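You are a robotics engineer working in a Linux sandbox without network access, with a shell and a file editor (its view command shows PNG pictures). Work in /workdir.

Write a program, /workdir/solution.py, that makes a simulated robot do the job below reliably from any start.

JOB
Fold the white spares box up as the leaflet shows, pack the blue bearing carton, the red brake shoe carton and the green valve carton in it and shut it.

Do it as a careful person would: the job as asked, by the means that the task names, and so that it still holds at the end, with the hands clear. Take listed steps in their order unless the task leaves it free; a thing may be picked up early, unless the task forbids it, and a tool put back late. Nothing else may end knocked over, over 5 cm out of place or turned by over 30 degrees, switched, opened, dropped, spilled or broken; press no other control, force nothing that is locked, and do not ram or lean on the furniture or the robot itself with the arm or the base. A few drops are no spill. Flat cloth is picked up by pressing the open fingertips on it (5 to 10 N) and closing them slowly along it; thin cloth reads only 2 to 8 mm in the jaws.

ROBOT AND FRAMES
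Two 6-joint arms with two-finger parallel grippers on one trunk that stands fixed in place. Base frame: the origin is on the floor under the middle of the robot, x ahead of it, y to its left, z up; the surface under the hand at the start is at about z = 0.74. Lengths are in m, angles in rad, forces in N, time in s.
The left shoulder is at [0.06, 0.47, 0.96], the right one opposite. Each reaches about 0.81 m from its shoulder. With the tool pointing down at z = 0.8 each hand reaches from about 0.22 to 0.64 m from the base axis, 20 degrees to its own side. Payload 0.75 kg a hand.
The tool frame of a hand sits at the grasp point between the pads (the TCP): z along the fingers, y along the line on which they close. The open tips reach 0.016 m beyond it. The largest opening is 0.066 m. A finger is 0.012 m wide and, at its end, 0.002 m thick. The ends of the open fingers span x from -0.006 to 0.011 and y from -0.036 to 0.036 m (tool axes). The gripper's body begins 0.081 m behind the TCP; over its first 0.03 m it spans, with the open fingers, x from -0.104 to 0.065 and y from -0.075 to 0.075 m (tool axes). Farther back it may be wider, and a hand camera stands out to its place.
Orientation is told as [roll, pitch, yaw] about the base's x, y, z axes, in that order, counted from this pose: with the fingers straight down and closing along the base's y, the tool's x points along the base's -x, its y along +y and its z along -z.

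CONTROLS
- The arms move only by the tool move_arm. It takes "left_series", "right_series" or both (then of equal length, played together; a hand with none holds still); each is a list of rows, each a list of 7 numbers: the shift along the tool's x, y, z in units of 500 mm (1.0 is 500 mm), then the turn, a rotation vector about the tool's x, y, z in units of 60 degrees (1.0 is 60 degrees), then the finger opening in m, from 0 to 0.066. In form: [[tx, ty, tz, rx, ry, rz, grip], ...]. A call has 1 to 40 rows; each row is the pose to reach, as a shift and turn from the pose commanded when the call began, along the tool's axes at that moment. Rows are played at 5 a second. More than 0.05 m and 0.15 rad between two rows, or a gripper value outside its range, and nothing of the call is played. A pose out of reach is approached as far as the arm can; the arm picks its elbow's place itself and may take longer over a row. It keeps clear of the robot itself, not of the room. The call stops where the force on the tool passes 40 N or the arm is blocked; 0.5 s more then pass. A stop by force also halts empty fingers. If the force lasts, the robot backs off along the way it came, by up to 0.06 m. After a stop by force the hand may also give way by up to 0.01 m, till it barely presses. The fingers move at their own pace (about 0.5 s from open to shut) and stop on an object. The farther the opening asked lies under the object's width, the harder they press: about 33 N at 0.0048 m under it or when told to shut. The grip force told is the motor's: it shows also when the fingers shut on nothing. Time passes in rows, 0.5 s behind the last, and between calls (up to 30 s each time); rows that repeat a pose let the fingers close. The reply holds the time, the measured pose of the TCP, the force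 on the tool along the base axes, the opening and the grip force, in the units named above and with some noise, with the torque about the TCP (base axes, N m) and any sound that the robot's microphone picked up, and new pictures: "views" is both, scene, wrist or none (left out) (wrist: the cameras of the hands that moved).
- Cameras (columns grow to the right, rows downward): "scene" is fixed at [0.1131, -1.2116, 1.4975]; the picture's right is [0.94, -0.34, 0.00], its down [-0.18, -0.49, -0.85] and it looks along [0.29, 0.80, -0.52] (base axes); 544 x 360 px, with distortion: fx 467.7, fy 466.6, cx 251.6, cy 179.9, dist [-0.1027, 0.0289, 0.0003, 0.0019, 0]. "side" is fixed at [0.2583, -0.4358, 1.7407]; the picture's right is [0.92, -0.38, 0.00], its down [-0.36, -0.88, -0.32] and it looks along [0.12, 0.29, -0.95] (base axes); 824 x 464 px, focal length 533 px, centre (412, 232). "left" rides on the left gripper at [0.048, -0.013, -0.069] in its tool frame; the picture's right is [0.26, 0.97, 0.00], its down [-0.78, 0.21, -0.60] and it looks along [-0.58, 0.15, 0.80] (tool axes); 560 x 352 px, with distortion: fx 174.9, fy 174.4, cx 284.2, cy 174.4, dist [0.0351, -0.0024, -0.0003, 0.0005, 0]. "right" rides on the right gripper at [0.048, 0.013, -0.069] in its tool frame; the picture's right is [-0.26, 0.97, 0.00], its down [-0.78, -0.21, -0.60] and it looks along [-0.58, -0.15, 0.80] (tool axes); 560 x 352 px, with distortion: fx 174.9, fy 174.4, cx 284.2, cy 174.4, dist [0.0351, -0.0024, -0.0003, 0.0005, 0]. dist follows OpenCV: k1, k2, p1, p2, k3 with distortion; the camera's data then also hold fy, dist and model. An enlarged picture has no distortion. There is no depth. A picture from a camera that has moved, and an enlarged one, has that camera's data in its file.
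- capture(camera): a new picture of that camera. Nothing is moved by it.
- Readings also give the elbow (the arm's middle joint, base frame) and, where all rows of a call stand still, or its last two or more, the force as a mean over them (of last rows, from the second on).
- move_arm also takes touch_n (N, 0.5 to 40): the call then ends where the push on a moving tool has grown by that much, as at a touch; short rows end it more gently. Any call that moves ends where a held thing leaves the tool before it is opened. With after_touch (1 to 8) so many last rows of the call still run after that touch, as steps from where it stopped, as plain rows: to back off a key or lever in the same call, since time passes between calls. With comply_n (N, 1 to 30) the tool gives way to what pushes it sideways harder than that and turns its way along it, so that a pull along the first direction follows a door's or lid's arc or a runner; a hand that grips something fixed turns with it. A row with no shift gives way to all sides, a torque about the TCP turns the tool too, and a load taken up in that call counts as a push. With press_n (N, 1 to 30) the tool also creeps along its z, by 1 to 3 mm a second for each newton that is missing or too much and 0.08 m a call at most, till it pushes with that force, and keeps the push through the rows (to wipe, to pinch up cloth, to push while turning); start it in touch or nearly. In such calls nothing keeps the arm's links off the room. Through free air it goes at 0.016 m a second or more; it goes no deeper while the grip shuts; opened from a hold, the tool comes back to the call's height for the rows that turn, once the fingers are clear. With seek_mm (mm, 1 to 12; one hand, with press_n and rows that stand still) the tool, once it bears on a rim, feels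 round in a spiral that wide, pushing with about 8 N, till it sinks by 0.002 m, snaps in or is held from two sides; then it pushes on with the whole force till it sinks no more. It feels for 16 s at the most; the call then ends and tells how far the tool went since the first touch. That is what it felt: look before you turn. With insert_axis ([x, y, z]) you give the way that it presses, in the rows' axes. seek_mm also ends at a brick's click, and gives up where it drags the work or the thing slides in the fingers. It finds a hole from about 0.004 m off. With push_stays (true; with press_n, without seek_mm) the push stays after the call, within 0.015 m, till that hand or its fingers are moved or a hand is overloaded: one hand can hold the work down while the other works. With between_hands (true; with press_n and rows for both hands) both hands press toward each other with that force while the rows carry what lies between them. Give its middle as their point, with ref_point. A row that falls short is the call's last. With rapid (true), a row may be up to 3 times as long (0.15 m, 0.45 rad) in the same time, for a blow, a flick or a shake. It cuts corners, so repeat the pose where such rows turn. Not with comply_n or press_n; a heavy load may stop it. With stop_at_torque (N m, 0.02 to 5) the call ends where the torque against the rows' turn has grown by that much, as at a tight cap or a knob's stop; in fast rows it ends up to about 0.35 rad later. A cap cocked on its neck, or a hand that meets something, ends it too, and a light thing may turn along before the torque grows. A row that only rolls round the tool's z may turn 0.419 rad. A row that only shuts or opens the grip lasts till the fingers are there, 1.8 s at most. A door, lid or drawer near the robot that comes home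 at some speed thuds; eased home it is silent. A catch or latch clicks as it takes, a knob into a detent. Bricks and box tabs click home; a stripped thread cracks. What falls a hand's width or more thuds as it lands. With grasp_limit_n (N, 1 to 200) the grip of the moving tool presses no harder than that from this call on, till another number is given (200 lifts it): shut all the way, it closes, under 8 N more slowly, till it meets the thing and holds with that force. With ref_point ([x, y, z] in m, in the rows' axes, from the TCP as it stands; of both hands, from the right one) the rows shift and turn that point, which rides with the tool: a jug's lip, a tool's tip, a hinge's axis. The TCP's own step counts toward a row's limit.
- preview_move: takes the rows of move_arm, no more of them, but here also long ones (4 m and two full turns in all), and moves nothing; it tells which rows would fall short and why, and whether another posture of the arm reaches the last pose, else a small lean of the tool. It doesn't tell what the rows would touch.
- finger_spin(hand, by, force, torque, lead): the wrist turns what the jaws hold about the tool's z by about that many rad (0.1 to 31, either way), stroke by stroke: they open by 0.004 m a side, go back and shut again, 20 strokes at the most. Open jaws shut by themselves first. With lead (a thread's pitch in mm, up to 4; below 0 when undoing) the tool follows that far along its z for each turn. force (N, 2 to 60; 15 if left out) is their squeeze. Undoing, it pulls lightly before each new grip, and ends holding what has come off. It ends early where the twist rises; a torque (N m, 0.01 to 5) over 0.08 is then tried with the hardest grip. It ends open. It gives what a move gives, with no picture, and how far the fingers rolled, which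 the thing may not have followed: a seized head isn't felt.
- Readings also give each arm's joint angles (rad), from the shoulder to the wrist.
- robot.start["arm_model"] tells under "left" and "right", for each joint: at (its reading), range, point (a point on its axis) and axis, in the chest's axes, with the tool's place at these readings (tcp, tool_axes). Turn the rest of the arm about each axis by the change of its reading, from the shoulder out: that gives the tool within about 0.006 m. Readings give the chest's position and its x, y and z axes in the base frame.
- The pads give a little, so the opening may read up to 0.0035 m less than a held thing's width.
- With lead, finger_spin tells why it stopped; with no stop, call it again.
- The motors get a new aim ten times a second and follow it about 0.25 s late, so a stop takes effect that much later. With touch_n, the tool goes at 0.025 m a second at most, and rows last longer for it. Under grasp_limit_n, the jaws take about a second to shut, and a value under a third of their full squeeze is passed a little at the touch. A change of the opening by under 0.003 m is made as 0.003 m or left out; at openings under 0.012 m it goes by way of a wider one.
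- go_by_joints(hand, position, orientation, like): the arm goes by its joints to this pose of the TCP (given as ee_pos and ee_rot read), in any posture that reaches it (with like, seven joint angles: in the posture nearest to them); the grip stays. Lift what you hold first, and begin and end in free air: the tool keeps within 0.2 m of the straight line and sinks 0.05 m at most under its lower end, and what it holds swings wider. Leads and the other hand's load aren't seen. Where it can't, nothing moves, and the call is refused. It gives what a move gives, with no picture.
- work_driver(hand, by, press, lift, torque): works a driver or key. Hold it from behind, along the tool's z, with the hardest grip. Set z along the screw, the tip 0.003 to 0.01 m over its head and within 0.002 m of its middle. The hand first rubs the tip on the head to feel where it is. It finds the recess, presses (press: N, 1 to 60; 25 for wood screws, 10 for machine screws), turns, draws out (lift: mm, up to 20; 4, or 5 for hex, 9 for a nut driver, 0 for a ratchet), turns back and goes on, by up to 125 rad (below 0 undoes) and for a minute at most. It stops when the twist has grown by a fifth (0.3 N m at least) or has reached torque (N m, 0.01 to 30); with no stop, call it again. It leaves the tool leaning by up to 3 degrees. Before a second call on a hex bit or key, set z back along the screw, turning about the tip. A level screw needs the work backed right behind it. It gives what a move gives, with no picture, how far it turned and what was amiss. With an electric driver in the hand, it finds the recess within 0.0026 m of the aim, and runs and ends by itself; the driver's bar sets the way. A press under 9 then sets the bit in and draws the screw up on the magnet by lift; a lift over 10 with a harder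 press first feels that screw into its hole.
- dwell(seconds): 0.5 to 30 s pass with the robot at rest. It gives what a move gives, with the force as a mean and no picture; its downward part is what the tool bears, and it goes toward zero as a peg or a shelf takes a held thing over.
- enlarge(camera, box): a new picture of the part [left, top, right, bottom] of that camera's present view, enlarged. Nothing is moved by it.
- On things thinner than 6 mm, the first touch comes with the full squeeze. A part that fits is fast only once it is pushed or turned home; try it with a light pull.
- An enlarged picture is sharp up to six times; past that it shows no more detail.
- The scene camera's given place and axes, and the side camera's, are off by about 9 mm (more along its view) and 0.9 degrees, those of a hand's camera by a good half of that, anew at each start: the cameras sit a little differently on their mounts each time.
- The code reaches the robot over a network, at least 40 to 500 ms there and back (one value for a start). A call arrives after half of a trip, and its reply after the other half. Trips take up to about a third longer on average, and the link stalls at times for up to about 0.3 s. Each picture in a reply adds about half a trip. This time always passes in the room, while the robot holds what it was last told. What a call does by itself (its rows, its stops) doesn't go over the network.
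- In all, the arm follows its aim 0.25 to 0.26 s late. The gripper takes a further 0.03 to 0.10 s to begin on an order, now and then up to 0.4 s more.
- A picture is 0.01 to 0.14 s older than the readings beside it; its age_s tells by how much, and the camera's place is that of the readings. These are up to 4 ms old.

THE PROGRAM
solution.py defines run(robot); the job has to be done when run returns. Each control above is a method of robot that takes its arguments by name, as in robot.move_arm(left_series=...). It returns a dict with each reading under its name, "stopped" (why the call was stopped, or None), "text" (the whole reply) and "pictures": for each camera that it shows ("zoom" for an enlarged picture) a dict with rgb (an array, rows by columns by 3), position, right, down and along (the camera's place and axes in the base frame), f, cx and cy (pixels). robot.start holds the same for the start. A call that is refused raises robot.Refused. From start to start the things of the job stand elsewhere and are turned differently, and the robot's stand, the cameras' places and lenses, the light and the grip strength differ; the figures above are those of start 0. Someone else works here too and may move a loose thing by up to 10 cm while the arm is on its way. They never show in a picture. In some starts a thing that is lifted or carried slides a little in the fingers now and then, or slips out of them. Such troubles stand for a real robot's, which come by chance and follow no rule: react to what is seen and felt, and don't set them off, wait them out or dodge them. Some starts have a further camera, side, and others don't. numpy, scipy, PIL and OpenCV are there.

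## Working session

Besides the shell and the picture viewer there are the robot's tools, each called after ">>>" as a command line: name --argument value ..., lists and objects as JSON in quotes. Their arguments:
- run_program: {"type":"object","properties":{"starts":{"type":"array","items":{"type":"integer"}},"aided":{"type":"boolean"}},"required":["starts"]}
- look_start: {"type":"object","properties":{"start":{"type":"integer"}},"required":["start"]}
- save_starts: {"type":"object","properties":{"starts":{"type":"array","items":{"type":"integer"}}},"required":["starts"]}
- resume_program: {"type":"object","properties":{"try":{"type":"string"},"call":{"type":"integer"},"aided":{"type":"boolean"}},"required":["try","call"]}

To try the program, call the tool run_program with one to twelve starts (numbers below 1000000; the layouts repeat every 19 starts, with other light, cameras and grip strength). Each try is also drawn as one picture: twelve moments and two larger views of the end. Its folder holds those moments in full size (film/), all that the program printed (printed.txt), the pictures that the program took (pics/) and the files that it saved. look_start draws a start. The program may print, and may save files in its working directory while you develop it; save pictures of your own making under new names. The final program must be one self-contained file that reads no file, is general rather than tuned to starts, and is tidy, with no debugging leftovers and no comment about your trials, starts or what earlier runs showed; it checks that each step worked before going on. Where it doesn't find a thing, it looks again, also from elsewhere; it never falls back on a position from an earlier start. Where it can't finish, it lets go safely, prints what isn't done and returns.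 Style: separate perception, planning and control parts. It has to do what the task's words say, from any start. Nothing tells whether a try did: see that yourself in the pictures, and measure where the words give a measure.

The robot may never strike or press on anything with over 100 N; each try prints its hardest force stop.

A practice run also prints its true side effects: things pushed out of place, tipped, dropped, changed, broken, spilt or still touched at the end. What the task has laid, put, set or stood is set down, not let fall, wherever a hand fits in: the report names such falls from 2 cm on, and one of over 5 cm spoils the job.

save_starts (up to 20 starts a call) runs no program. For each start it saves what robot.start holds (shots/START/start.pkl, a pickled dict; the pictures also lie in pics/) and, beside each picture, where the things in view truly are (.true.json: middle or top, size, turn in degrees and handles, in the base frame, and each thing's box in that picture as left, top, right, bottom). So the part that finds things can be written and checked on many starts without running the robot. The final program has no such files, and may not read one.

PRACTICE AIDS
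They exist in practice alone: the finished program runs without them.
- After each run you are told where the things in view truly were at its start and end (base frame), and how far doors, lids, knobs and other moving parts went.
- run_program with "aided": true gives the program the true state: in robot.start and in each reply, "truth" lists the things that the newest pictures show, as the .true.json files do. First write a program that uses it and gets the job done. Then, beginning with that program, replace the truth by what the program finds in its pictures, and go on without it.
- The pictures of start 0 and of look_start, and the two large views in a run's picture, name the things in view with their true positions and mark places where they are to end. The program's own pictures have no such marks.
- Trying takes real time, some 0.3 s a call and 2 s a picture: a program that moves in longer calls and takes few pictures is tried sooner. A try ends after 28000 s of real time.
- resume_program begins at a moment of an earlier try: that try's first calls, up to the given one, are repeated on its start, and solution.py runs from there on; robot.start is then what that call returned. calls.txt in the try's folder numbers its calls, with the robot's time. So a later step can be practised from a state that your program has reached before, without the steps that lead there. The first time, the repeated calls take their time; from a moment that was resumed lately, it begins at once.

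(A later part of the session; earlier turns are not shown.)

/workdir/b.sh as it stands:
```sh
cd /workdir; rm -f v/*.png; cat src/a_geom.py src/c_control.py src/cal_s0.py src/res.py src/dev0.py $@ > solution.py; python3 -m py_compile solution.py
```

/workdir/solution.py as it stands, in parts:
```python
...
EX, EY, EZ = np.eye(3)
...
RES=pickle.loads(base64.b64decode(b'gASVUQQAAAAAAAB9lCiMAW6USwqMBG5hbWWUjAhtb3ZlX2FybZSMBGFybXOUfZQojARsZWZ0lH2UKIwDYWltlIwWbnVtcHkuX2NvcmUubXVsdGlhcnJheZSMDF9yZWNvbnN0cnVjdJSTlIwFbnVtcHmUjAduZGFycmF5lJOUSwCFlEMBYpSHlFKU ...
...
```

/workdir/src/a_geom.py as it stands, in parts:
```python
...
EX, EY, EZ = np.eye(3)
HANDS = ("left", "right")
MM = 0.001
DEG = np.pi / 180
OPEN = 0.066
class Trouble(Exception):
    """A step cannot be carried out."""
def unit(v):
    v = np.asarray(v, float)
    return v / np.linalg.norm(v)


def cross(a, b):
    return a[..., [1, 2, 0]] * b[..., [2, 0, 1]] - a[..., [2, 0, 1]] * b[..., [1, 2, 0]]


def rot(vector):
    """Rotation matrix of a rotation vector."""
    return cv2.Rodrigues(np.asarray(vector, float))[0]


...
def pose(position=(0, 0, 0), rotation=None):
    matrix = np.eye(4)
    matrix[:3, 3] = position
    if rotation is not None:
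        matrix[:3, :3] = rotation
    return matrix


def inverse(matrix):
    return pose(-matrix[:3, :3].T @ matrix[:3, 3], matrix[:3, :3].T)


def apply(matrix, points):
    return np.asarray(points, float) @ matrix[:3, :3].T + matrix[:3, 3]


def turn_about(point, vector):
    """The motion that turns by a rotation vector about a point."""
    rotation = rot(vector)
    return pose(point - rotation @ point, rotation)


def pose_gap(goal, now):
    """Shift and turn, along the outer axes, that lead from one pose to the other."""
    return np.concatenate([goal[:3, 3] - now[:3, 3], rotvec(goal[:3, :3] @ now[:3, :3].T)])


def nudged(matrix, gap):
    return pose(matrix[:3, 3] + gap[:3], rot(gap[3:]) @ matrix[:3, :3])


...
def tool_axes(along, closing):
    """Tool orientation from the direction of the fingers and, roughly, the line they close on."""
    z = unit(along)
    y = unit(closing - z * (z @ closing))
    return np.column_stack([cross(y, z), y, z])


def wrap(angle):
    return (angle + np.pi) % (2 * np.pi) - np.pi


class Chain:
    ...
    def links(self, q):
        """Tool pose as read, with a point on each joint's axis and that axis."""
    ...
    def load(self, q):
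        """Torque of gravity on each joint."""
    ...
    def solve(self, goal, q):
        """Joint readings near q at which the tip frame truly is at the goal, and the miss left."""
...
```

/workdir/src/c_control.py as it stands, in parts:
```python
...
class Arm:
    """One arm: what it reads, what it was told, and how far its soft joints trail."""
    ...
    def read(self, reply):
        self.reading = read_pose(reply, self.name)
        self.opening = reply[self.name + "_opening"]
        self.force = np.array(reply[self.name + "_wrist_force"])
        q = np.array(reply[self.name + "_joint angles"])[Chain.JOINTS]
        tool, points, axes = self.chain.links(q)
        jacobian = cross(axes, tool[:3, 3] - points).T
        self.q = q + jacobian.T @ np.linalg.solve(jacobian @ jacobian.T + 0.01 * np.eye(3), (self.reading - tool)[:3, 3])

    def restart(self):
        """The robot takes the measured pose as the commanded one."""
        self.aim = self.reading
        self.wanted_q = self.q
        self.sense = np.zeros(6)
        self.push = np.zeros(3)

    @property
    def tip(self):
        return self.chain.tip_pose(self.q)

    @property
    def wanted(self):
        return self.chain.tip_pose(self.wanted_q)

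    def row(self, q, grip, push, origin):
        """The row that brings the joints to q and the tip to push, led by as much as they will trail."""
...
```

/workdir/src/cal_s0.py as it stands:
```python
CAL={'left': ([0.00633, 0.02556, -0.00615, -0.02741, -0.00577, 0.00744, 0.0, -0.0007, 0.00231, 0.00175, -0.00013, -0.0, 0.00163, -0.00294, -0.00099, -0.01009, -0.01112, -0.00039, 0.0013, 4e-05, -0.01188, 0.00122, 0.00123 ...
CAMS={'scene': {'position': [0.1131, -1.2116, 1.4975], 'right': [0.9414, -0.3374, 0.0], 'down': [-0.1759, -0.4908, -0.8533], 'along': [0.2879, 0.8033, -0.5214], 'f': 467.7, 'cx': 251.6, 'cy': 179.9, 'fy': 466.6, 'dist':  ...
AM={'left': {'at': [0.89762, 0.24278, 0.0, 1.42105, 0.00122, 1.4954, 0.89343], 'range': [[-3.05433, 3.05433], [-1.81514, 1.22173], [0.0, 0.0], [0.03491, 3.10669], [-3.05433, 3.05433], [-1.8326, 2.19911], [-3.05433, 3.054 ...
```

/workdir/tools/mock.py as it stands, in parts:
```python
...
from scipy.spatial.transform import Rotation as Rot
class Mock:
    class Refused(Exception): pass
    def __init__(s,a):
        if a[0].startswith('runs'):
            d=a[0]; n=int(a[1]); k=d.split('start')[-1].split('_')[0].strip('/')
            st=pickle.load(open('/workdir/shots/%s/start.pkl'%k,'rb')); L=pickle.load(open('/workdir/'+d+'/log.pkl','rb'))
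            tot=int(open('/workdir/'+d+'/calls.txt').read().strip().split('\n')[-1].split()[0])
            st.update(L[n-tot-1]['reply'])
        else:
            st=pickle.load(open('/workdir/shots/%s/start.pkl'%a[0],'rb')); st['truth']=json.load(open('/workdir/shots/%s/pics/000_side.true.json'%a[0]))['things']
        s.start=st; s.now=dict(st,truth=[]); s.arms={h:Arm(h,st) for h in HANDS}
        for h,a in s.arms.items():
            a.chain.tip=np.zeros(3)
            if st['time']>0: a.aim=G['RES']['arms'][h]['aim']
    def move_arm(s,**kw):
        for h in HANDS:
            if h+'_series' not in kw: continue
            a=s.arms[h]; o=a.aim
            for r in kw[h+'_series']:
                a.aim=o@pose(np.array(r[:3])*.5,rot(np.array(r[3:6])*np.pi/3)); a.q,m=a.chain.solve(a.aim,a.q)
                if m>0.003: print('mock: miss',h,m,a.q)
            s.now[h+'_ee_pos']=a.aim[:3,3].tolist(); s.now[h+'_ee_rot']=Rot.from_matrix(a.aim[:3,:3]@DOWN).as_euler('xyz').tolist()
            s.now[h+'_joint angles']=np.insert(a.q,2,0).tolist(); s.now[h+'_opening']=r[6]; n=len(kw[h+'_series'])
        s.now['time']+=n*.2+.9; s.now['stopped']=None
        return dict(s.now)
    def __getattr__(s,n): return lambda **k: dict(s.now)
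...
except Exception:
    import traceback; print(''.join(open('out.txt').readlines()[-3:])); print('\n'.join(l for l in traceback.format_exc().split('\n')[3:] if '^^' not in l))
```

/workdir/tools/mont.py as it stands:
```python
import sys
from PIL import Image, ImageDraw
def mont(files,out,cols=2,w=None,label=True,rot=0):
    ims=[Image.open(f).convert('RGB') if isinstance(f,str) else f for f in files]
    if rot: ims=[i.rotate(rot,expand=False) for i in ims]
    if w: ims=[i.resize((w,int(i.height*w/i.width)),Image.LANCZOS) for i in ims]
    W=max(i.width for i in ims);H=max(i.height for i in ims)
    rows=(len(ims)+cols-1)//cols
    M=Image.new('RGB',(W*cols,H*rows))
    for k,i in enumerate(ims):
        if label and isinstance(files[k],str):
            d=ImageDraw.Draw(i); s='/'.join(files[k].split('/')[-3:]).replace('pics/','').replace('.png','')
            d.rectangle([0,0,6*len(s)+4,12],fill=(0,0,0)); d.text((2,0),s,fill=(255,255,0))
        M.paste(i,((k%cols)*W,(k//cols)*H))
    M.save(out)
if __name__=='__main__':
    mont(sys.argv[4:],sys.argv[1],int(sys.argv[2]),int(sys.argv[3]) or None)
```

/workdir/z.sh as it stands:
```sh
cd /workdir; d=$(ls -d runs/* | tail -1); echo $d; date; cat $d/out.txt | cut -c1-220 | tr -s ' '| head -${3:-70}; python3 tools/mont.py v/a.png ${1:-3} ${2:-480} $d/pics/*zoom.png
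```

```bash
cd /workdir && cat > src/b_model.py <<'EOF'


# ======================================================================================
# The box
# ======================================================================================
# Box frame: origin on the table under the middle of the base, y toward the front wall, z up.
# The "near" side is that of negative x. Panels are drawn as they lie in the flat blank, in mm.

CARD = 2.7 * MM


class Panel:
    """A stiff panel: its parent, a point on its crease, the way it extends from there, its outline."""

    def __init__(self, parent, crease, outward, outline):
        self.parent = parent
        self.crease = np.array([*np.multiply(crease, MM), CARD / 2])
        self.outward = np.array([*outward, 0.0])
        self.outline = np.array([[x * MM, y * MM, CARD / 2] for x, y in outline])
        if np.sum(cross(self.outline, np.roll(self.outline, -1, 0))[:, 2]) < 0:
            self.outline = self.outline[::-1]
        self.length = np.max((self.outline - self.crease) @ self.outward)

    def frame(self, aside=0.0):
        """Crease frame in the flat blank: x outward, z up, moved along the box's x or y by `aside`."""
        along = cross(EZ, self.outward)
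        return pose(self.crease + aside * abs(along), np.column_stack([self.outward, along, EZ]))


def make_panels():
    def mirrored(half):
        return half + [(-x, y) for x, y in half[::-1]]

    panels = {
        "base": Panel(None, (0, 0), (0, 1), mirrored([(101.5, -81.5), (101.5, 81.5)])),
        "front": Panel("base", (0, 81.5), (0, 1), mirrored([(102.2, 81.5), (102.2, 134.5)])),
        "top": Panel("front", (0, 134.5), (0, 1), mirrored([(98, 134.5), (98, 141.3)])),
        "inner": Panel("top", (0, 141.3), (0, 1), mirrored([(98, 141.3), (95.2, 191)])),
        "back": Panel("base", (0, -81.5), (0, -1), mirrored([(100.7, -134.9), (100.7, -81.5)])),
        "lid": Panel("back", (0, -134.9), (0, -1), mirrored([(97.2, -287.7), (97.2, -134.9)])),
        "flap": Panel("lid", (0, -287.7), (0, -1), mirrored([(80.7, -332.3), (92, -287.7)])),
    }
    side = [(101.5, -78.4), (153.5, -78.4), (153.5, 78.4), (101.5, 78.4)]
    ear = [(104, 78.3), (151.5, 78.3), (151.5, 117.5), (141.7, 137), (104, 137)]
    wing = [(97.2, -140.5), (105.2, -141.8), (113.9, -147.2), (123, -157.7), (132.4, -171.8), (141.6, -189.6),
            (141.6, -262.7), (97.2, -280.3)]
    for name, s in (("near", -1), ("far", 1)):
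        panels[name + " side"] = Panel("base", (101.5 * s, 0), (s, 0), [(x * s, y) for x, y in side])
        for end, e in (("front", 1), ("back", -1)):
            panels[f"{name} {end} ear"] = Panel(name + " side", (128 * s, 78.3 * e), (0, e),
                                                [(x * s, y * e) for x, y in ear])
        panels[name + " wing"] = Panel("lid", (97.2 * s, -226), (s, 0), [(x * s, y) for x, y in wing])
    return panels


PANELS = make_panels()


def folded(name, angles):
    """The motion that takes a panel from the flat blank to its place at these crease angles."""
    panel = PANELS[name]
    if panel.parent is None:
        return np.eye(4)
    return folded(panel.parent, angles) @ turn_about(panel.crease, cross(panel.outward, EZ) * angles.get(name, 0.0))


def rest_angle(bend, held):
    """Where a crease springs back to from a bend that was brief or was held for a while."""
    return max(0.0, 0.63 * (bend - 7.5 * DEG) if held else 0.6 * (bend - 15 * DEG))
EOF
cat >> src/c_control.py <<'EOF'

    def grasp_axes(self, along, closing):
        """Tool orientation for these fingers, of the two possible the one that leaves the wrist least rolled."""
        axes = tool_axes(along, closing)
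        outward = unit([1.0, -np.sign(self.chain.points[0, 1]), 0.0])
        return axes if axes[:, 0] @ (outward + EZ) < 0 else tool_axes(along, -closing)


class Way:
    """A waypoint: true pose of the tip frame, finger opening, and the force that the tip is to exert."""

    def __init__(self, tip, grip, push=(0.0, 0.0, 0.0)):
        self.tip, self.grip, self.push = tip, float(np.clip(grip, 0, OPEN)), np.array(push, float)


class Rig:
    """The robot: turns waypoints into rows and keeps the readings."""

    def __init__(self, robot):
        self.robot = robot
        self.reply = robot.start
        self.arms = {hand: Arm(hand, robot.start) for hand in HANDS}

    def call(self, control, **arguments):
        reply = getattr(self.robot, control)(**arguments)
        if "left_ee_pos" in reply:
            self.reply = reply
            for arm in self.arms.values():
                arm.read(reply)
        return reply

    def plan(self, hand, ways, step, turn):
        """Joint readings, opening and push for each row along straight lines through the waypoints."""
        arm = self.arms[hand]
        tip, q, push, rows = arm.wanted, arm.wanted_q, arm.push, []
        for way in ways:
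            gap = pose_gap(way.tip, tip)
            lengths = np.linalg.norm([gap[:3], gap[3:], way.push - push], axis=1) / [step, turn, 4.0]
            count = max(1, int(np.ceil(lengths.max())))
            for part in np.arange(1, count + 1) / count:
                q, miss = arm.chain.solve(nudged(tip, gap * part), q)
                if miss > 3 * MM:
                    raise Trouble(f"the {hand} hand cannot reach {way.tip[:3, 3].round(3)}")
                rows.append((q, way.grip, push + (way.push - push) * part))
            tip, push = way.tip, way.push
        return rows

    def move(self, left=None, right=None, step=0.04, turn=0.13, **options):
        """Move through the waypoints. True if the move ran to its end."""
        plans = {hand: self.plan(hand, ways, step, turn) for hand, ways in zip(HANDS, (left, right)) if ways}
        count = max(map(len, plans.values()))
        for first in range(0, count, 40):
            for hand, rows in plans.items():
                arm, origin = self.arms[hand], self.arms[hand].aim
                options[hand + "_series"] = [arm.row(*rows[min(i, len(rows) - 1)], origin)
                                             for i in range(first, min(count, first + 40))]
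            reply = self.call("move_arm", **options)
            halted = [hand for hand in plans
                      if reply["stopped"] or any(key.startswith(hand + " hand out of reach") for key in reply)]
            for hand in halted:
                self.arms[hand].restart()
            if halted:
                return False
        return True

    def wait(self, seconds):
        self.call("dwell", seconds=seconds)
EOF
sed -i 's/        self.force = np.array(reply\[self.name + "_wrist_force"\])/&\n        self.squeeze = reply[self.name + "_grasp_force"]/' src/c_control.py
cat > src/e_skills.py <<'EOF'


# ======================================================================================
# Skills
# ======================================================================================

SETTING_TIME = 6.0
CLEAR = 0.10


class Folder:
    """Raises a panel that lies flat on the table, with one hand.

    One fingertip pins the card just inside the crease while the other bites the panel's edge, and the hand
    tips over. Once the panel stands steeply enough it is taken between the pads and bent past upright.
    """

    PIN = np.array([0.0, 0.0, -15.0])
    BITE_N = 12
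    LEVEL = -2.4 * DEG
    TIPPED = 44 * DEG
    LEAN = -26 * DEG
    ROOT = 15 * MM

    def __init__(self, rig, hand, crease, length):
        self.rig, self.hand, self.arm = rig, hand, rig.arms[hand]
        self.crease, self.length = crease, length
        self.angle = 0.0
        self.inset = min(8 * MM, (OPEN - length) / 2)

    def go(self, ways, **options):
        return self.rig.move(**{self.hand: ways}, **options)

    def way(self, inner, tilt, span, grip=None, push=(0, 0, 0)):
        """Waypoint with the inner fingertip at (outward, up) from the crease and the outer one `span` from it."""
        closing = np.array([np.cos(tilt), 0, np.sin(tilt)])
        middle = apply(self.crease, np.array([inner[0], 0, inner[1]]) + closing * span / 2)
        axes = self.crease[:3, :3]
        tip = pose(middle, self.arm.grasp_axes(axes @ cross(EY, closing), axes @ closing))
        return Way(tip, span if grip is None else grip, push)

    def clasp(self, angle, grip, root=ROOT):
        """Waypoint with the pads on both faces of the panel, which stands at this angle."""
        return self.way(root * np.array([np.cos(angle), np.sin(angle)]), angle - 90 * DEG, 0, grip)

    def bite(self):
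        """One lift of the edge. True if the edge stayed on the finger to the end."""
        pin = (-self.inset, CARD / 2)
        span = self.inset + self.length * np.cos(self.angle)
        tight = span - 13 * MM
        self.go([self.way(pin, self.LEVEL, span, tight, self.PIN)] * 4, grasp_limit_n=self.BITE_N)
        if self.arm.squeeze > 4:
            span = self.arm.opening
            self.go([self.way(pin, tilt, span - self.inset * (1 - np.cos(tilt)), tight, self.PIN)
                     for tilt in np.linspace(0, self.TIPPED, 11)])
        held = self.arm.squeeze > 4
        if held:
            self.angle = rest_angle(self.angle + self.TIPPED + 7 * DEG, False)
        tilt = np.arcsin(self.arm.wanted[:3, 2] @ self.crease[:3, 0])
        wide = min(OPEN, span + 6 * MM)
        self.go([self.way(pin, t, wide, None, self.PIN) for t in (tilt, *np.linspace(tilt, self.LEVEL, 8))])
        return held

    def lift(self):
        wide = min(OPEN, self.length + 2 * self.inset)
        self.go([self.way((-self.inset, height), self.LEVEL, wide) for height in (CLEAR, 12 * MM)])
        pin = (-self.inset, CARD / 2)
        self.go([self.way(pin, self.LEVEL, wide), self.way(pin, self.LEVEL, wide, None, self.PIN)], step=0.004)
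        for _ in range(5):
            self.bite()
            if self.angle > 30 * DEG:
                return True
        return False

    def bend(self, angle, hold=SETTING_TIME):
        self.crease = pose([0, 0, self.arm.tip[2, 3] - self.arm.wanted[2, 3]]) @ self.crease
        inner = self.ROOT * np.array([np.cos(self.angle), np.sin(self.angle)]) + [-2 * MM, 3 * MM]
        self.go([self.way((-self.inset / 2, 6 * MM), 0, self.arm.grip)] +
                [self.way(inner, tilt, (self.length - self.ROOT) * np.cos(self.angle - tilt) + 8 * MM)
                 for tilt in np.linspace(0, self.LEAN, 5)], grasp_limit_n=200)
        start = 90 * DEG + self.LEAN
        self.go([self.clasp(start, 0)] * 5)
        self.go([self.clasp(a, 0) for a in np.linspace(start, angle, 13)])
        if hold:
            self.rig.wait(hold)
        self.angle = rest_angle(angle, hold)
        self.go([self.clasp(a, 0) for a in np.linspace(angle, max(start, self.angle), 10)])

    def let_go(self):
        angle = max(self.angle, 90 * DEG + self.LEAN)
        self.go([self.clasp(angle, 0.03)] * 3 + [self.clasp(angle, 0.03, CLEAR)])
EOF
cat > src/dev1.py <<'EOF'

import pickle,builtins
np.set_printoptions(suppress=True,linewidth=200)
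def print(*a,**k):
    with open('out.txt','a') as f: builtins.print(*a,**k,file=f)
LOG=[]
NAMES={'right back ear':'near back ear','right side':'near side','back wall':'back','right lid wing':'near wing','right front ear':'near front ear','lid':'lid','front wall':'front','left back ear':'far back ear','left side':'far side','left lid wing':'far wing','left front ear':'far front ear','inner wall':'inner','wall top':'top','lid flap':'flap'}
short=lambda n: ''.join(w[0] for w in n.split()) if ' ' in n else n
class Dev(Rig):
    def __init__(s,robot,cal=None):
        if 'arm_model' not in robot.start: robot.start['arm_model']=RES.get('AM',AM)
        Rig.__init__(s,robot); s.n=0; s.ang={}; s.B=np.eye(4); s.shown={}; s.things={}; s.cams=CAMS
        for h in cal or {}: s.arms[h].chain.errors=np.array(cal[h][0]); s.arms[h].chain.tip=np.array(cal[h][1])
        if robot.start['time']>0:
            s.n=RES['n']; s.ang=RES.get('ang',{}); s.B=RES.get('B',s.B)
            for h,a in s.arms.items(): e=RES['arms'][h]; a.aim=e['aim']; a.wanted_q=e['wq']; a.sense=e['sense']; a.push=e['push']; a.grip=e['grip']
        s.truth(robot.start)
    def truth(s,r):
        T=r.get('truth') or []; A=[];W=[];b=None
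        for t in T:
            s.things[t['name']]=t
            if t['name']=='white spares box': b=t; A.append(0); W.append(complex(*t['centre'][:2]))
            elif t['name'][17:] in NAMES: s.ang[NAMES[t['name'][17:]]]=t['now']*DEG
        PV={'back wall':-81.5j,'front wall':81.5j,'right side':-101.5,'left side':101.5}
        for t in T:
            if t['name'][17:] in PV: A.append(PV[t['name'][17:]]*MM); W.append(complex(*t['pivot'][:2]))
        if b:
            A=np.array(A);W=np.array(W); y0=(b['yaw']-180)*DEG
            yaw=wrap(y0+np.clip(wrap(np.angle(((W-W.mean())*np.conj(A-A.mean())).sum())-y0),-.5*DEG,.5*DEG)*(len(A)>2)); c=W.mean()-A.mean()*np.exp(1j*yaw)
            s.B=pose([c.real,c.imag,0.74],rot(EZ*yaw)); s.bs='box %.3f %.3f %.1f'%(c.real,c.imag,yaw/DEG)+(' tilt %s'%b['tilt'] if b['tilt'] else '')
    def call(s,name,**kw):
        r=Rig.call(s,name,**kw); s.n+=1; s.truth(r); o=[]
        for h,a in s.arms.items():
            if h+'_series' in kw:
                Bi=inverse(s.B); f=lambda v:'(%s)'%' '.join('%.0f'%x for x in v)
                o+=[h[0]+f((Bi@a.tip)[:3,3]*1000),'e'+f(Bi[:3,:3]@(a.tip-a.wanted)[:3,3]*1000),'g%.1f/%.0f'%(a.opening*1000,a.squeeze)]
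        if getattr(s,'bs',0)!=s.shown.get('box'): o.append(s.bs); s.shown['box']=s.bs
        for k,v in s.ang.items():
            if abs(v-s.shown.get(k,0))>0.9*DEG: o.append('%s %.0f'%(short(k),v/DEG)); s.shown[k]=v
        if r.get('stopped'): o.append('STOP '+r['stopped'][11:90])
        o+=[k+str(r[k]) for k in r if 'out of reach' in k]+[l for l in r.get('text','').split('\n') if 'sound' in l or 'heard' in l or 'click' in l]
        if o: print(s.n,'t%.0f'%s.reply['time'],*o)
        LOG.append(dict(n=s.n,name=name,kw=kw,ang=dict(s.ang),B=s.B,AM=s.robot.start['arm_model'],arms={h:dict(aim=a.aim,wq=a.wanted_q,q=a.q,sense=a.sense,push=a.push,grip=a.grip) for h,a in s.arms.items()},reply={k:v for k,v in r.items() if k!='pictures'}))
        with open('log.pkl','ab') as f: pickle.dump(LOG[-1],f)
        return r
    def zoom(s,cam,p,half):
        c=s.cams[cam]; d=apply(s.B,np.array(p)*MM)-c['position']; z=d@c['along']; x=d@c['right']/z; y=d@c['down']/z
        k=c.get('dist',[0,0]); r2=x*x+y*y; m=1+k[0]*r2+k[1]*r2*r2
        u=c['cx']+c['f']*x*m; v=c['cy']+c['f']*y*m; h=c['f']*half*MM/z
        return s.call('enlarge',camera=cam,box=[float(t) for t in (u-h*1.5,v-h,u+h*1.5,v+h)])
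EOF
cat > tools/logs.py <<'EOF'
import pickle
def read(d):
    L=[]
    with open(d+'/log.pkl','rb') as f:
        while f.peek(1): L.append(pickle.load(f))
    return L
EOF
cat > tools/res.py <<'EOF'
"python3 tools/res.py runs/xxx call : writes src/res.py with the controller's state at that call"
import sys,pickle,base64,logs
e=[e for e in logs.read(sys.argv[1]) if e['n']==int(sys.argv[2])][0]
open('/workdir/src/res.py','w').write('\nimport pickle,base64\nRES=pickle.loads(base64.b64decode(%r))\n'%base64.b64encode(pickle.dumps({k:e[k] for k in e if k not in('kw','reply')})))
EOF
python3 - <<'EOF'
s=open('/workdir/tools/mock.py').read()
a=s.index("; L=pickle.load"); e=s.index("        else:\n            st=")
s=s[:a]+"\n            import logs; st.update([e for e in logs.read('/workdir/'+d) if e['n']==n][0]['reply'])\n"+s[e:]
s=s.replace("s.now[h+'_opening']=r[6];","s.now[h+'_opening']=r[6]+(0.013 if kw.get('grasp_limit_n',99)<50 else 0); s.now[h+'_grasp_force']=10;")
s=s.replace("    import traceback;","    import traceback,atexit; atexit.register(lambda:(sys.stdout.flush(),os._exit(1)));")
open('/workdir/tools/mock.py','w').write(s)
EOF
echo 'cd /workdir; rm -f v/*.png; cat src/a_geom.py src/b_model.py src/c_control.py src/e_skills.py src/cal_s0.py src/res.py src/dev1.py $@ > solution.py; python3 -m py_compile solution.py' > b.sh
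echo 'cd /workdir; d=$(ls -d runs/* | tail -1); echo $d; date; cat $d/out.txt | cut -c1-220 | tr -s " "| head -${3:-70}; ls $d/pics/*zoom.png >/dev/null 2>&1 && python3 tools/mont.py v/a.png ${1:-3} ${2:-480} $d/pics/*zoom.png' > z.sh
cat > exp/e11.py <<'EOF'
def run(robot):
    b=Dev(robot,CAL); arm=b.arms['right']; GOAL=pose([0.405,-0.19,0.74])
    for k in range(3):
        def W(B,z,F=0): return Way(pose(apply(B,[0,-0.05,z]),arm.grasp_axes(-EZ,B[:3,0])),OPEN,[0,0,-F])
        B=b.B
        b.move(right=[W(B,0.012)])
        b.move(right=[W(B,0.002),W(B,0.002,20)],step=0.004)
        for f in ((0.33,0.66,1) if k==0 else (1,)): b.move(right=[W(nudged(B,pose_gap(GOAL,B)*f),0.002,20)],step=0.008,turn=0.04)
        b.move(right=[W(GOAL,0.002),W(GOAL,0.025)])
        g=pose_gap(GOAL,b.B)
        if np.linalg.norm(g[:3])<0.008 and abs(g[5])<3*DEG: break
    for name,hold in (('near side',3),('far side',6)):
        f=Folder(b,'right',b.B@PANELS[name].frame(-0.04),PANELS[name].length)
        b.call('capture',camera='right')
        f.lift(); f.bend(138*DEG,hold); f.let_go()
    b.zoom('scene',[0,0,20],120)
EOF
sh b.sh exp/e11.py && python3 tools/mock.py
```

```text
36 t76 r(114 -45 -10) e(-8 -5 -12) g55.3/10
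37 t79 r(101 -53 -7) e(-13 -12 -28) g42.3/10
38 t82 r(116 -49 -22) e(-9 -9 -23) g61.3/10

  File "/workdir/solution.py", line 517, in run
    f.lift(); f.bend(138*DEG,hold); f.let_go()
  File "/workdir/solution.py", line 433, in bend
    self.go([self.way((-self.inset / 2, 6 * MM), 0, self.arm.grip)] +
            [self.way(inner, tilt, (self.length - self.ROOT) * np.cos(self.angle - tilt) + 8 * MM)
             for tilt in np.linspace(0, self.LEAN, 5)], grasp_limit_n=200)
  File "/workdir/solution.py", line 387, in go
    return self.rig.move(**{self.hand: ways}, **options)
  File "/workdir/solution.py", line 338, in move
    plans = {hand: self.plan(hand, ways, step, turn) for hand, ways in zip(HANDS, (left, right)) if ways}
  File "/workdir/solution.py", line 331, in plan
    raise Trouble(f"the {hand} hand cannot reach {way.tip[:3, 3].round(3)}")
<run_path>.Trouble: the right hand cannot reach [ 0.584 -0.244  0.726]
```

```bash
cd /workdir && sed -i 's/        b.move(right=\[W(GOAL,0.002),W/        b.B=GOAL; b.move(right=[W(GOAL,0.002),W/' exp/e11.py && sed -i 's/self.crease = pose(\[0, 0, self.arm.tip\[2, 3\] - self.arm.wanted\[2, 3\]\]) @ self.crease/self.crease = pose(EZ * np.clip(self.arm.tip[2, 3] - self.arm.wanted[2, 3], -4 * MM, 4 * MM)) @ self.crease/' src/e_skills.py && sh b.sh exp/e11.py && python3 tools/mock.py
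```

```text
28 t59 r(113 -43 -8) e(-9 -3 -10) g55.3/10
29 t62 r(97 -47 -5) e(-17 -7 -26) g42.3/10
30 t65 r(115 -46 -19) e(-10 -6 -20) g61.3/10

  File "/workdir/solution.py", line 517, in run
    f.lift(); f.bend(138*DEG,hold); f.let_go()
  File "/workdir/solution.py", line 433, in bend
    self.go([self.way((-self.inset / 2, 6 * MM), 0, self.arm.grip)] +
            [self.way(inner, tilt, (self.length - self.ROOT) * np.cos(self.angle - tilt) + 8 * MM)
             for tilt in np.linspace(0, self.LEAN, 5)], grasp_limit_n=200)
  File "/workdir/solution.py", line 387, in go
    return self.rig.move(**{self.hand: ways}, **options)
  File "/workdir/solution.py", line 338, in move
    plans = {hand: self.plan(hand, ways, step, turn) for hand, ways in zip(HANDS, (left, right)) if ways}
  File "/workdir/solution.py", line 331, in plan
    raise Trouble(f"the {hand} hand cannot reach {way.tip[:3, 3].round(3)}")
<run_path>.Trouble: the right hand cannot reach [ 0.529 -0.23   0.743]
```

```bash
cd /workdir && cat > tools/env.py <<'EOF'
import runpy,pickle,numpy as np
G=runpy.run_path('/workdir/solution.py'); globals().update({k:v for k,v in G.items() if not k.startswith('__') and k!='print'})
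def start(s): return pickle.load(open(f'/workdir/shots/{s}/start.pkl','rb'))
EOF
cd tools && python3 - <<'EOF'
from env import *
st=start(0); a=Arm('right',st); print(a.chain.limits.T.round(2))
print([np.round(Arm('right',start(s)).chain.points[1],3).tolist() for s in range(6)])
for x,y in ((0.505,-0.23),(0.49,-0.25),(0.505,-0.28)):
  for side in (0,15,30):
    o=[]
    q=a.q
    for lean in range(0,45,2):
        al=rot(EY*lean*DEG)@rot(EX*side*DEG)@-EZ; T=pose([x+0.015*np.sin(lean*DEG),y,0.75],a.grasp_axes(al,rot(EY*lean*DEG)@EX))
        q,m=a.chain.solve(T,q)
        if m>0.002: break
    print(x,y,side,'max lean',lean-2,q.round(2))
EOF
```

```text
[[-3.05 -1.82  0.03 -3.05 -1.83 -3.05]
 [ 3.05  1.22  3.11  3.05  2.2   3.05]]
[[0.06, -0.47, 0.96], [0.06, -0.47, 0.96], [0.06, -0.47, 0.96], [0.06, -0.47, 0.96], [0.06, -0.47, 0.96], [0.06, -0.47, 0.96]]
0.505 -0.23 0 max lean 24 [ 0.42  1.22  0.52  0.18  1.8  -1.15]
0.505 -0.23 15 max lean 30 [ 0.32  1.22  0.58  0.43  1.76 -1.19]
0.505 -0.23 30 max lean 36 [ 0.23  1.22  0.67  0.66  1.72 -1.22]
0.49 -0.25 0 max lean 30 [ 0.38  1.22  0.56  0.21  1.86 -1.18]
0.49 -0.25 15 max lean 36 [ 0.29  1.22  0.6   0.45  1.84 -1.2 ]
0.49 -0.25 30 max lean 42 [ 0.2   1.22  0.7   0.67  1.8  -1.21]
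0.505 -0.28 0 max lean 30 [ 0.33  1.22  0.49  0.18  1.91 -1.23]
0.505 -0.28 15 max lean 34 [ 0.23  1.22  0.59  0.41  1.84 -1.25]
0.505 -0.28 30 max lean 38 [ 0.15  1.22  0.72  0.63  1.77 -1.29]
```

```bash
cd /workdir && python3 - <<'EOF'
s=open('src/e_skills.py').read()
s=s.replace("""        tip = pose(middle, self.arm.grasp_axes(axes @ cross(EY, closing), axes @ closing))
""","""        tip = pose(middle, self.arm.grasp_axes(axes @ rot(closing * self.slant) @ cross(EY, closing), axes @ closing))
""")
s=s.replace("""        self.angle = 0.0
""","""        self.angle = self.slant = 0.0
""")
s=s.replace("""        inner = self.ROOT * np.array([np.cos(self.angle), np.sin(self.angle)]) + [-2 * MM, 3 * MM]
        self.go([self.way((-self.inset / 2, 6 * MM), 0, self.arm.grip)] +
""","""        inner = self.ROOT * np.array([np.cos(self.angle), np.sin(self.angle)]) + [-2 * MM, 3 * MM]
        unpin = self.way((-self.inset, 6 * MM), 0, self.arm.grip)
        for self.slant in np.array([0, 10, -10, 20, -20, 30, -30]) * DEG:
            if all(self.arm.reaches(self.clasp(a, 0).tip) for a in (86 * DEG + self.LEAN, angle)):
                break
        self.go([unpin] +
""")
open('src/e_skills.py','w').write(s)
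s=open('src/c_control.py').read()
s=s.replace("""        return axes if axes[:, 0] @ (outward + EZ) < 0 else tool_axes(along, -closing)
""","""        return axes if axes[:, 0] @ (outward + EZ) < 0 else tool_axes(along, -closing)

    def reaches(self, tip):
        q, miss = self.chain.solve(tip, self.wanted_q)
        return miss < MM and bool(np.all(abs(q[:, None] - self.chain.limits) > 0.03))
""")
open('src/c_control.py','w').write(s)
EOF
sh b.sh exp/e11.py && python3 tools/mock.py
```

```text
mock ok 78.20000000000002
```

>>> run_program --starts '[0]' --aided true

```text
start 0: the program ran to its end; ended at 120 s after 52 calls; force stops 1, the hardest at 45 N; side effects: none; picture: runs/023_start0/film.png
truly, at the start (base frame, m): white spares box middle [0.474, -0.168, 0.741], turned 163.0 degrees; blue bearing carton middle [0.361, 0.139, 0.749], turned 21.0 degrees; white spares box inside top [0.473, -0.17, 0.743], turned 163.0 degrees; red brake shoe carton middle [0.565, 0.133, 0.749], turned 143.0 degrees; green valve carton middle [0.342, 0.055, 0.749], turned 156.0 degrees; grey hip guide middle [0.385, 0.272, 0.781], turned -90.0 degrees; white spares box right back ear middle [0.32, -0.233, 0.741], turned to 0.0 degrees (shut 90.0, open 0.0); white spares box right side middle [0.352, -0.13, 0.741], turned to 0.0 degrees (shut 90.0, open 0.0); white spares box back wall middle [0.442, -0.272, 0.741], turned to -0.0 degrees (shut 90.0, open 0.0); white spares box right lid wing middle [0.298, -0.338, 0.741], turned to 0.0 degrees (shut 90.0, open 0.0); white spares box right front ear middle [0.383, -0.028, 0.741], turned to -0.0 degrees (shut 90.0, open 0.0); white spares box lid middle [0.412, -0.37, 0.741], turned to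 0.0 degrees (shut 90.0, open 0.0); green foam cell middle [0.36, 0.345, 0.768], turned -88.0 degrees; white spares box front wall middle [0.506, -0.065, 0.741], turned to -0.0 degrees (shut 90.0, open 0.0); grey hip guide middle [0.53, 0.272, 0.781], turned -90.0 degrees; yellow foam cell middle [0.443, 0.345, 0.762], turned -88.0 degrees
truly, at the end (base frame, m): white spares box middle [0.4, -0.18, 0.741], turned 167.0 degrees; blue bearing carton middle [0.361, 0.139, 0.749], turned 21.0 degrees; white spares box inside top [0.4, -0.182, 0.743], turned 167.0 degrees; red brake shoe carton middle [0.565, 0.133, 0.749], turned 143.0 degrees; green valve carton middle [0.342, 0.056, 0.749], turned 156.0 degrees; white spares box left side middle [0.525, -0.209, 0.742], turned to 0.0 degrees (shut 90.0, open 0.0); white spares box left back ear middle [0.501, -0.313, 0.742], turned to 1.2 degrees (shut 90.0, open 0.0); white spares box left front ear middle [0.549, -0.104, 0.742], turned to 0.4 degrees (shut 90.0, open 0.0); white spares box back wall middle [0.376, -0.286, 0.742], turned to 0.0 degrees (shut 90.0, open 0.0); white spares box left lid wing middle [0.467, -0.416, 0.742], turned to 0.1 degrees (shut 90.0, open 0.0); white spares box front wall middle [0.424, -0.075, 0.742], turned to 0.0 degrees (shut 90.0, open 0.0); white spares box lid middle [0.353, -0.386, 0.741], turned to -0.0 degrees (shut 90.0, open 0.0); white spares box wall top middle [0.431, -0.045, 0.742], turned to -0.0 degrees (shut 90.0, open 0.0); grey hip guide middle [0.385, 0.272, 0.781], turned -90.0 degrees; white spares box inner wall middle [0.437, -0.017, 0.742], turned to -0.0 degrees (shut 90.0, open 0.0); white spares box right side middle [0.28, -0.153, 0.758], turned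 to 37.5 degrees (shut 90.0, open 0.0)
truly, parts that move: white spares box right back ear turns from 90 (shut) to 0 (open) degrees: 0 at the start, 0 to 0.2 on the way, 0.2 at the end; white spares box right side turns from 90 (shut) to 0 (open) degrees: 0 at the start, 0 to 76.6 on the way, 37.5 at the end; white spares box back wall turns from 90 (shut) to 0 (open) degrees: -0 at the start, -0 to 0.2 on the way, 0 at the end; white spares box right lid wing turns from 90 (shut) to 0 (open) degrees: 0 at the start, 0 to 0 on the way, 0 at the end; white spares box right front ear turns from 90 (shut) to 0 (open) degrees: -0 at the start, -0 to -0 on the way, -0 at the end; white spares box lid turns from 90 (shut) to 0 (open) degrees: 0 at the start, -0.2 to 0 on the way, -0 at the end; white spares box front wall turns from 90 (shut) to 0 (open) degrees: -0 at the start, -0 to 0.3 on the way, 0 at the end; white spares box left side turns from 90 (shut) to 0 (open) degrees: 0 at the start, -0.2 to 0.3 on the way, 0 at the end
```

```bash
cd /workdir && sh z.sh 3 500 70
```

```text
runs/023_start0
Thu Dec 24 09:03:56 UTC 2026
1 t3 r(1 -49 13) e(1 1 1) g66.1/0 box 0.474 -0.168 -17.2
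2 t5 r(1 -48 -0) e(1 2 -2) g66.1/0
3 t7 r(-1 -51 0) e(1 -1 -2) g66.1/0 box 0.456 -0.176 -15.8
4 t8 r(-3 -55 1) e(2 -1 -1) g66.1/0 box 0.442 -0.182 -14.6
5 t10 r(-6 -59 1) e(2 -3 -1) g66.1/0 box 0.425 -0.188 -13.1
6 t12 r(-7 -56 25) e(-0 -0 0) g66.1/0 box 0.424 -0.188 -13.1
7 t14 r(-0 -48 13) e(-0 2 1) g66.1/0
8 t16 r(1 -49 0) e(1 1 -2) g65.8/0
9 t18 r(0 -56 1) e(2 -4 -1) g66.1/0 box 0.417 -0.190 -12.3
10 t20 r(-2 -52 26) e(-1 0 1) g66.1/0 box 0.417 -0.189 -12.2
11 t22 r(-1 -48 14) e(-1 2 2) g66.1/0
12 t24 r(-1 -49 0) e(-1 1 -2) g65.8/0
13 t26 r(-2 -56 1) e(-0 -4 -1) g65.8/0
14 t29 r(-0 -52 24) e(1 1 -1) g66.1/0 box 0.417 -0.189 -12.1
16 t32 r(-126 -42 13) e(1 -2 1) g66.1/0
17 t34 r(-127 -44 -1) e(0 -4 -2) g66.1/0
18 t36 r(-124 -43 -0) e(-0 -4 -2) g58.8/10 box 0.416 -0.189 -12.0
19 t39 r(-112 -43 19) e(3 -1 -4) g46.8/0 box 0.417 -0.188 -12.6 ns 10
20 t42 r(-127 -43 -0) e(-0 -2 -2) g65.0/0 box 0.417 -0.189 -12.5
21 t43 r(-124 -43 -0) e(-1 -2 -2) g55.2/8 box 0.416 -0.189 -12.4
22 t47 r(-119 -44 20) e(-4 1 -2) g49.0/12 box 0.420 -0.188 -13.2 ns 57
23 t49 r(-131 -44 -0) e(-2 -2 -2) g61.0/0 box 0.421 -0.190 -13.1 ns 25
24 t51 r(-124 -44 0) e(1 -3 -1) g44.8/9 box 0.420 -0.190 -12.9
25 t54 r(-117 -45 17) e(-2 -1 -0) g43.1/7 box 0.423 -0.189 -13.4 ns 72
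26 t57 r(-126 -45 -0) e(-1 -3 -2) g51.2/0 box 0.422 -0.190 -13.3 ns 34
27 t60 r(-129 -42 10) e(-1 0 4) g30.2/0 box 0.421 -0.190 -13.2 ns 32 right hand out of reach, approached as far as the arm canrow 8 (row 8: the arm would meet the robot's body; short by 0.004 m and 0.052 rad)
28 t61 r(-125 -42 15) e(-13 0 2) g12.6/32 box 0.422 -0.190 -13.1 ns 42 right hand out of reach, approached as far as the arm canrow 1 (row 1: the arm would meet the robot's body; short by 0.008 m and 0.07 rad)
29 t62 r(-124 -42 16) e(-29 0 6) g12.0/33 ns 43 right hand out of reach, approached as far as the arm canrow 1 (row 1: the arm would meet the robot's body; short by 0.009 m and 0.07 rad)
30 t66 box 0.422 -0.190 -13.2
31 t68 r(-106 -42 24) e(-5 4 10) g2.2/33 box 0.416 -0.184 -12.8 ns 77 STOP row 3 (right hand): the force on the tool passed its limit at 45 N (the reading
32 t70 r(-137 -47 94) e(-10 -4 -5) g30.2/0 box 0.429 -0.189 -12.0 ns 38
34 t73 r(116 -42 3) e(-11 -2 -9) g66.1/0
35 t76 r(117 -42 0) e(-10 -1 -1) g65.0/0 box 0.430 -0.188 -12.0 fbe 1
36 t78 r(124 -42 0) e(-3 -2 -1) g50.7/1 box 0.425 -0.188 -11.8
37 t80 r(118 -42 0) e(-10 -1 -1) g63.3/0 box 0.428 -0.187 -11.7
38 t82 r(126 -42 0) e(-3 -1 -1) g46.2/3 box 0.424 -0.188 -11.7
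39 t85 r(118 -41 1) e(-10 0 -1) g63.8/0 box 0.428 -0.187 -12.0
40 t86 r(126 -42 0) e(-4 -1 -1) g47.9/2 box 0.424 -0.187 -11.7
41 t89 r(118 -42 1) e(-12 0 -1) g63.3/0 box 0.426 -0.186 -11.8
42 t91 r(126 -42 0) e(-3 -0 -1) g47.0/2 box 0.424 -0.187 -11.7
43 t94 r(118 -42 0) e(-11 1 -1) g63.8/0 box 0.428 -0.186 -11.9
44 t96 r(126 -42 0) e(-4 0 -1) g47.9/2 box 0.424 -0.186 -11.7
45 t98 r(118 -43 0) e(-12 1 -1) g63.3/0 box 0.427 -0.185 -11.8
46 t101 r(130 -41 9) e(-1 5 15) g40.9/0 box 0.431 -0.184 -11.3
47 t103 r(125 -38 2) e(-14 2 -12) g0.0/20 box 0.400 -0.180 -12.9
48 t107 r(110 -41 3) e(-11 -0 -8) g0.0/20 box 0.400 -0.180 -12.8
50 t117 r(123 -40 8) e(-11 0 -8) g0.0/20
51 t119 r(136 -40 90) e(-10 -0 -10) g30.0/0
```

```bash
cd /workdir && python3 - <<'EOF'
s=open('src/c_control.py').read()
s=s.replace("""    @property
    def tip(self):""","""    def trim(self):
        \"\"\"In free air: put the miss that is left down to the commanded pose. Gives that miss.\"\"\"
        miss = pose_gap(self.reading, self.chain.links(self.wanted_q)[0])
        self.aim = nudged(self.aim, miss)
        return np.linalg.norm(miss[:3]) + 0.1 * np.linalg.norm(miss[3:])

    @property
    def tip(self):""")
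s=s.replace("""    def wait(self""","""    def approach(self, **ways):
        \"\"\"Come to the last waypoint of each hand by way of those before it, which lie in free air.\"\"\"
        for _ in range(3):
            if self.move(**{hand: path[:-1] for hand, path in ways.items()}):
                if max([self.arms[hand].trim() for hand in ways]) < 5 * MM:
                    break
            ways = {hand: path[-2:] for hand, path in ways.items()}
        return self.move(**{hand: path[-1:] for hand, path in ways.items()}, step=0.008)

    def wait(self""")
open('src/c_control.py','w').write(s)
s=open('src/e_skills.py').read()
s=s.replace("""        self.go([self.way((-self.inset, height), self.LEVEL, wide) for height in (CLEAR, 12 * MM)])
        pin = (-self.inset, CARD / 2)
        self.go([self.way(pin, self.LEVEL, wide), self.way(pin, self.LEVEL, wide, None, self.PIN)], step=0.004)
        for _ in range(5):
            self.bite()
            if self.angle > 30 * DEG:""","""        self.rig.approach(**{self.hand: [self.way((-self.inset, height), self.LEVEL, wide)
                                         for height in (CLEAR, 25 * MM, 3 * MM)]})
        self.go([self.way((-self.inset, CARD / 2), self.LEVEL, wide, None, self.PIN)])
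        for _ in range(6):
            self.bite()
            if self.angle > 38 * DEG:""")
s=s.replace("LEAN = -26","LEAN = -19")
s=s.replace("""            span = self.arm.opening
""","""            span = self.arm.opening
            self.flat_span = self.flat_span or span
            self.angle = min(np.arccos(np.clip(1 - (self.flat_span - span - 3 * MM) / self.length, 0, 1)), 60 * DEG)
""").replace("self.angle = self.slant = 0.0","self.angle = self.slant = self.flat_span = 0.0")
s+='''

def stand(arm, point, tilt, push=0.0, grip=0.0, across=None):
    """Waypoint for fingertips on a point, leaning toward the arm's shoulder and pressing down."""
    outward = unit((point - arm.chain.points[0]) * [1, 1, 0])
    if across is not None:
        outward = unit(outward - across * (outward @ across))
    axes = arm.grasp_axes(outward * np.sin(tilt) - EZ * np.cos(tilt), cross(EZ, outward))
    return Way(pose(point + EZ * 4.5 * MM * np.sin(tilt), axes), grip, -EZ * push)


def slide_blank(rig, box, goal):
    """Drag the flat blank over the table under the fingertips of both hands."""
    spots = {"left": ((0, 0.166), 35 * DEG), "right": ((0, -0.110), 10 * DEG)}

    def ways(frame, *stations):
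        return {hand: [stand(rig.arms[hand], apply(frame, [*spot, height]), tilt, push) for height, push in stations]
                for hand, (spot, tilt) in spots.items()}

    rig.approach(**ways(box, (0.15, 0), (0.025, 0), (CARD, 0)))
    rig.move(**ways(box, (0, 10)))
    rig.move(**ways(goal, (0, 10)), step=0.01)
    rig.move(**ways(goal, (0, 0), (0.03, 0)))
'''
open('src/e_skills.py','w').write(s)
EOF
cat > exp/e11.py <<'EOF'
def run(robot):
    b=Dev(robot,CAL); GOAL=pose([0.415,-0.19,0.74])
    for k in range(3):
        B=b.B; b.B=GOAL; slide_blank(b,B,GOAL)
        g=pose_gap(GOAL,b.B)
        if np.linalg.norm(g[:3])<0.008 and abs(g[5])<3*DEG: break
    b.move(left=[stand(b.arms['left'],apply(b.B,[0,0.25,0.15]),35*DEG)])
    for name,hold in (('near side',3),('far side',6)):
        f=Folder(b,'right',b.B@PANELS[name].frame(-0.04),PANELS[name].length)
        b.call('capture',camera='right')
        if not f.lift(): return
        f.bend(138*DEG,hold); f.let_go()
    b.zoom('scene',[0,0,20],120)
EOF
sed -i "s/^class Mock:/G['Arm'].trim=lambda s:0\nclass Mock:/; s/r\[6\]+(0.013 if/r[6]+(0.006 if/" tools/mock.py
sh b.sh exp/e11.py && python3 tools/mock.py
```

```text
mock ok 126.20000000000003
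```

>>> run_program --starts '[0]' --aided true

```text
start 0: the program ran to its end; ended at 78 s after 36 calls; force stops 0; side effects: spares is still touched; picture: runs/024_start0/film.png
truly, at the start (base frame, m): white spares box middle [0.474, -0.168, 0.741], turned 163.0 degrees; blue bearing carton middle [0.361, 0.139, 0.749], turned 21.0 degrees; white spares box inside top [0.473, -0.17, 0.743], turned 163.0 degrees; red brake shoe carton middle [0.565, 0.133, 0.749], turned 143.0 degrees; green valve carton middle [0.342, 0.055, 0.749], turned 156.0 degrees; grey hip guide middle [0.385, 0.272, 0.781], turned -90.0 degrees; white spares box right back ear middle [0.32, -0.233, 0.741], turned to 0.0 degrees (shut 90.0, open 0.0); white spares box right side middle [0.352, -0.13, 0.741], turned to 0.0 degrees (shut 90.0, open 0.0); white spares box back wall middle [0.442, -0.272, 0.741], turned to -0.0 degrees (shut 90.0, open 0.0); white spares box right lid wing middle [0.298, -0.338, 0.741], turned to 0.0 degrees (shut 90.0, open 0.0); white spares box right front ear middle [0.383, -0.028, 0.741], turned to -0.0 degrees (shut 90.0, open 0.0); white spares box lid middle [0.412, -0.37, 0.741], turned to 0.0 degrees (shut 90.0, open 0.0); green foam cell middle [0.36, 0.345, 0.768], turned -88.0 degrees; white spares box front wall middle [0.506, -0.065, 0.741], turned to -0.0 degrees (shut 90.0, open 0.0); grey hip guide middle [0.53, 0.272, 0.781], turned -90.0 degrees; yellow foam cell middle [0.443, 0.345, 0.762], turned -88.0 degrees
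truly, at the end (base frame, m): white spares box middle [0.425, -0.185, 0.741], turned 177.0 degrees; blue bearing carton middle [0.361, 0.139, 0.749], turned 21.0 degrees; white spares box inside top [0.424, -0.187, 0.743], turned 177.0 degrees; red brake shoe carton middle [0.565, 0.133, 0.749], turned 143.0 degrees; green valve carton middle [0.342, 0.055, 0.749], turned 156.0 degrees; white spares box right side middle [0.303, -0.178, 0.759], turned to 41.8 degrees (shut 90.0, open 0.0); white spares box right back ear middle [0.298, -0.286, 0.759], turned to 0.1 degrees (shut 90.0, open 0.0); white spares box right front ear middle [0.309, -0.071, 0.759], turned to -0.0 degrees (shut 90.0, open 0.0); white spares box back wall middle [0.419, -0.293, 0.741], turned to 0.0 degrees (shut 90.0, open 0.0); white spares box right lid wing middle [0.295, -0.393, 0.742], turned to 0.1 degrees (shut 90.0, open 0.0); white spares box front wall middle [0.43, -0.077, 0.742], turned to 0.2 degrees (shut 90.0, open 0.0); white spares box inner wall middle [0.434, -0.018, 0.742], turned to -0.1 degrees (shut 90.0, open 0.0); white spares box wall top middle [0.432, -0.047, 0.742], turned to -0.1 degrees (shut 90.0, open 0.0); white spares box lid middle [0.413, -0.396, 0.742], turned to -0.0 degrees (shut 90.0, open 0.0); grey hip guide middle [0.385, 0.272, 0.781], turned -90.0 degrees; white spares box left side middle [0.552, -0.192, 0.742], turned to 0.1 degrees (shut 90.0, open 0.0)
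truly, parts that move: white spares box right back ear turns from 90 (shut) to 0 (open) degrees: 0 at the start, 0 to 0.1 on the way, 0.1 at the end; white spares box right side turns from 90 (shut) to 0 (open) degrees: 0 at the start, 0 to 81.3 on the way, 41.8 at the end; white spares box back wall turns from 90 (shut) to 0 (open) degrees: -0 at the start, -0 to 0.3 on the way, 0 at the end; white spares box right lid wing turns from 90 (shut) to 0 (open) degrees: 0 at the start, 0 to 0.1 on the way, 0.1 at the end; white spares box right front ear turns from 90 (shut) to 0 (open) degrees: -0 at the start, -0 to -0 on the way, -0 at the end; white spares box lid turns from 90 (shut) to 0 (open) degrees: 0 at the start, -0.3 to 0.1 on the way, -0 at the end; white spares box front wall turns from 90 (shut) to 0 (open) degrees: -0 at the start, -0 to 0.4 on the way, 0.2 at the end; white spares box inner wall turns from 90 (shut) to 0 (open) degrees: -0 at the start, -0.1 to 0.1 on the way, -0.1 at the end
```

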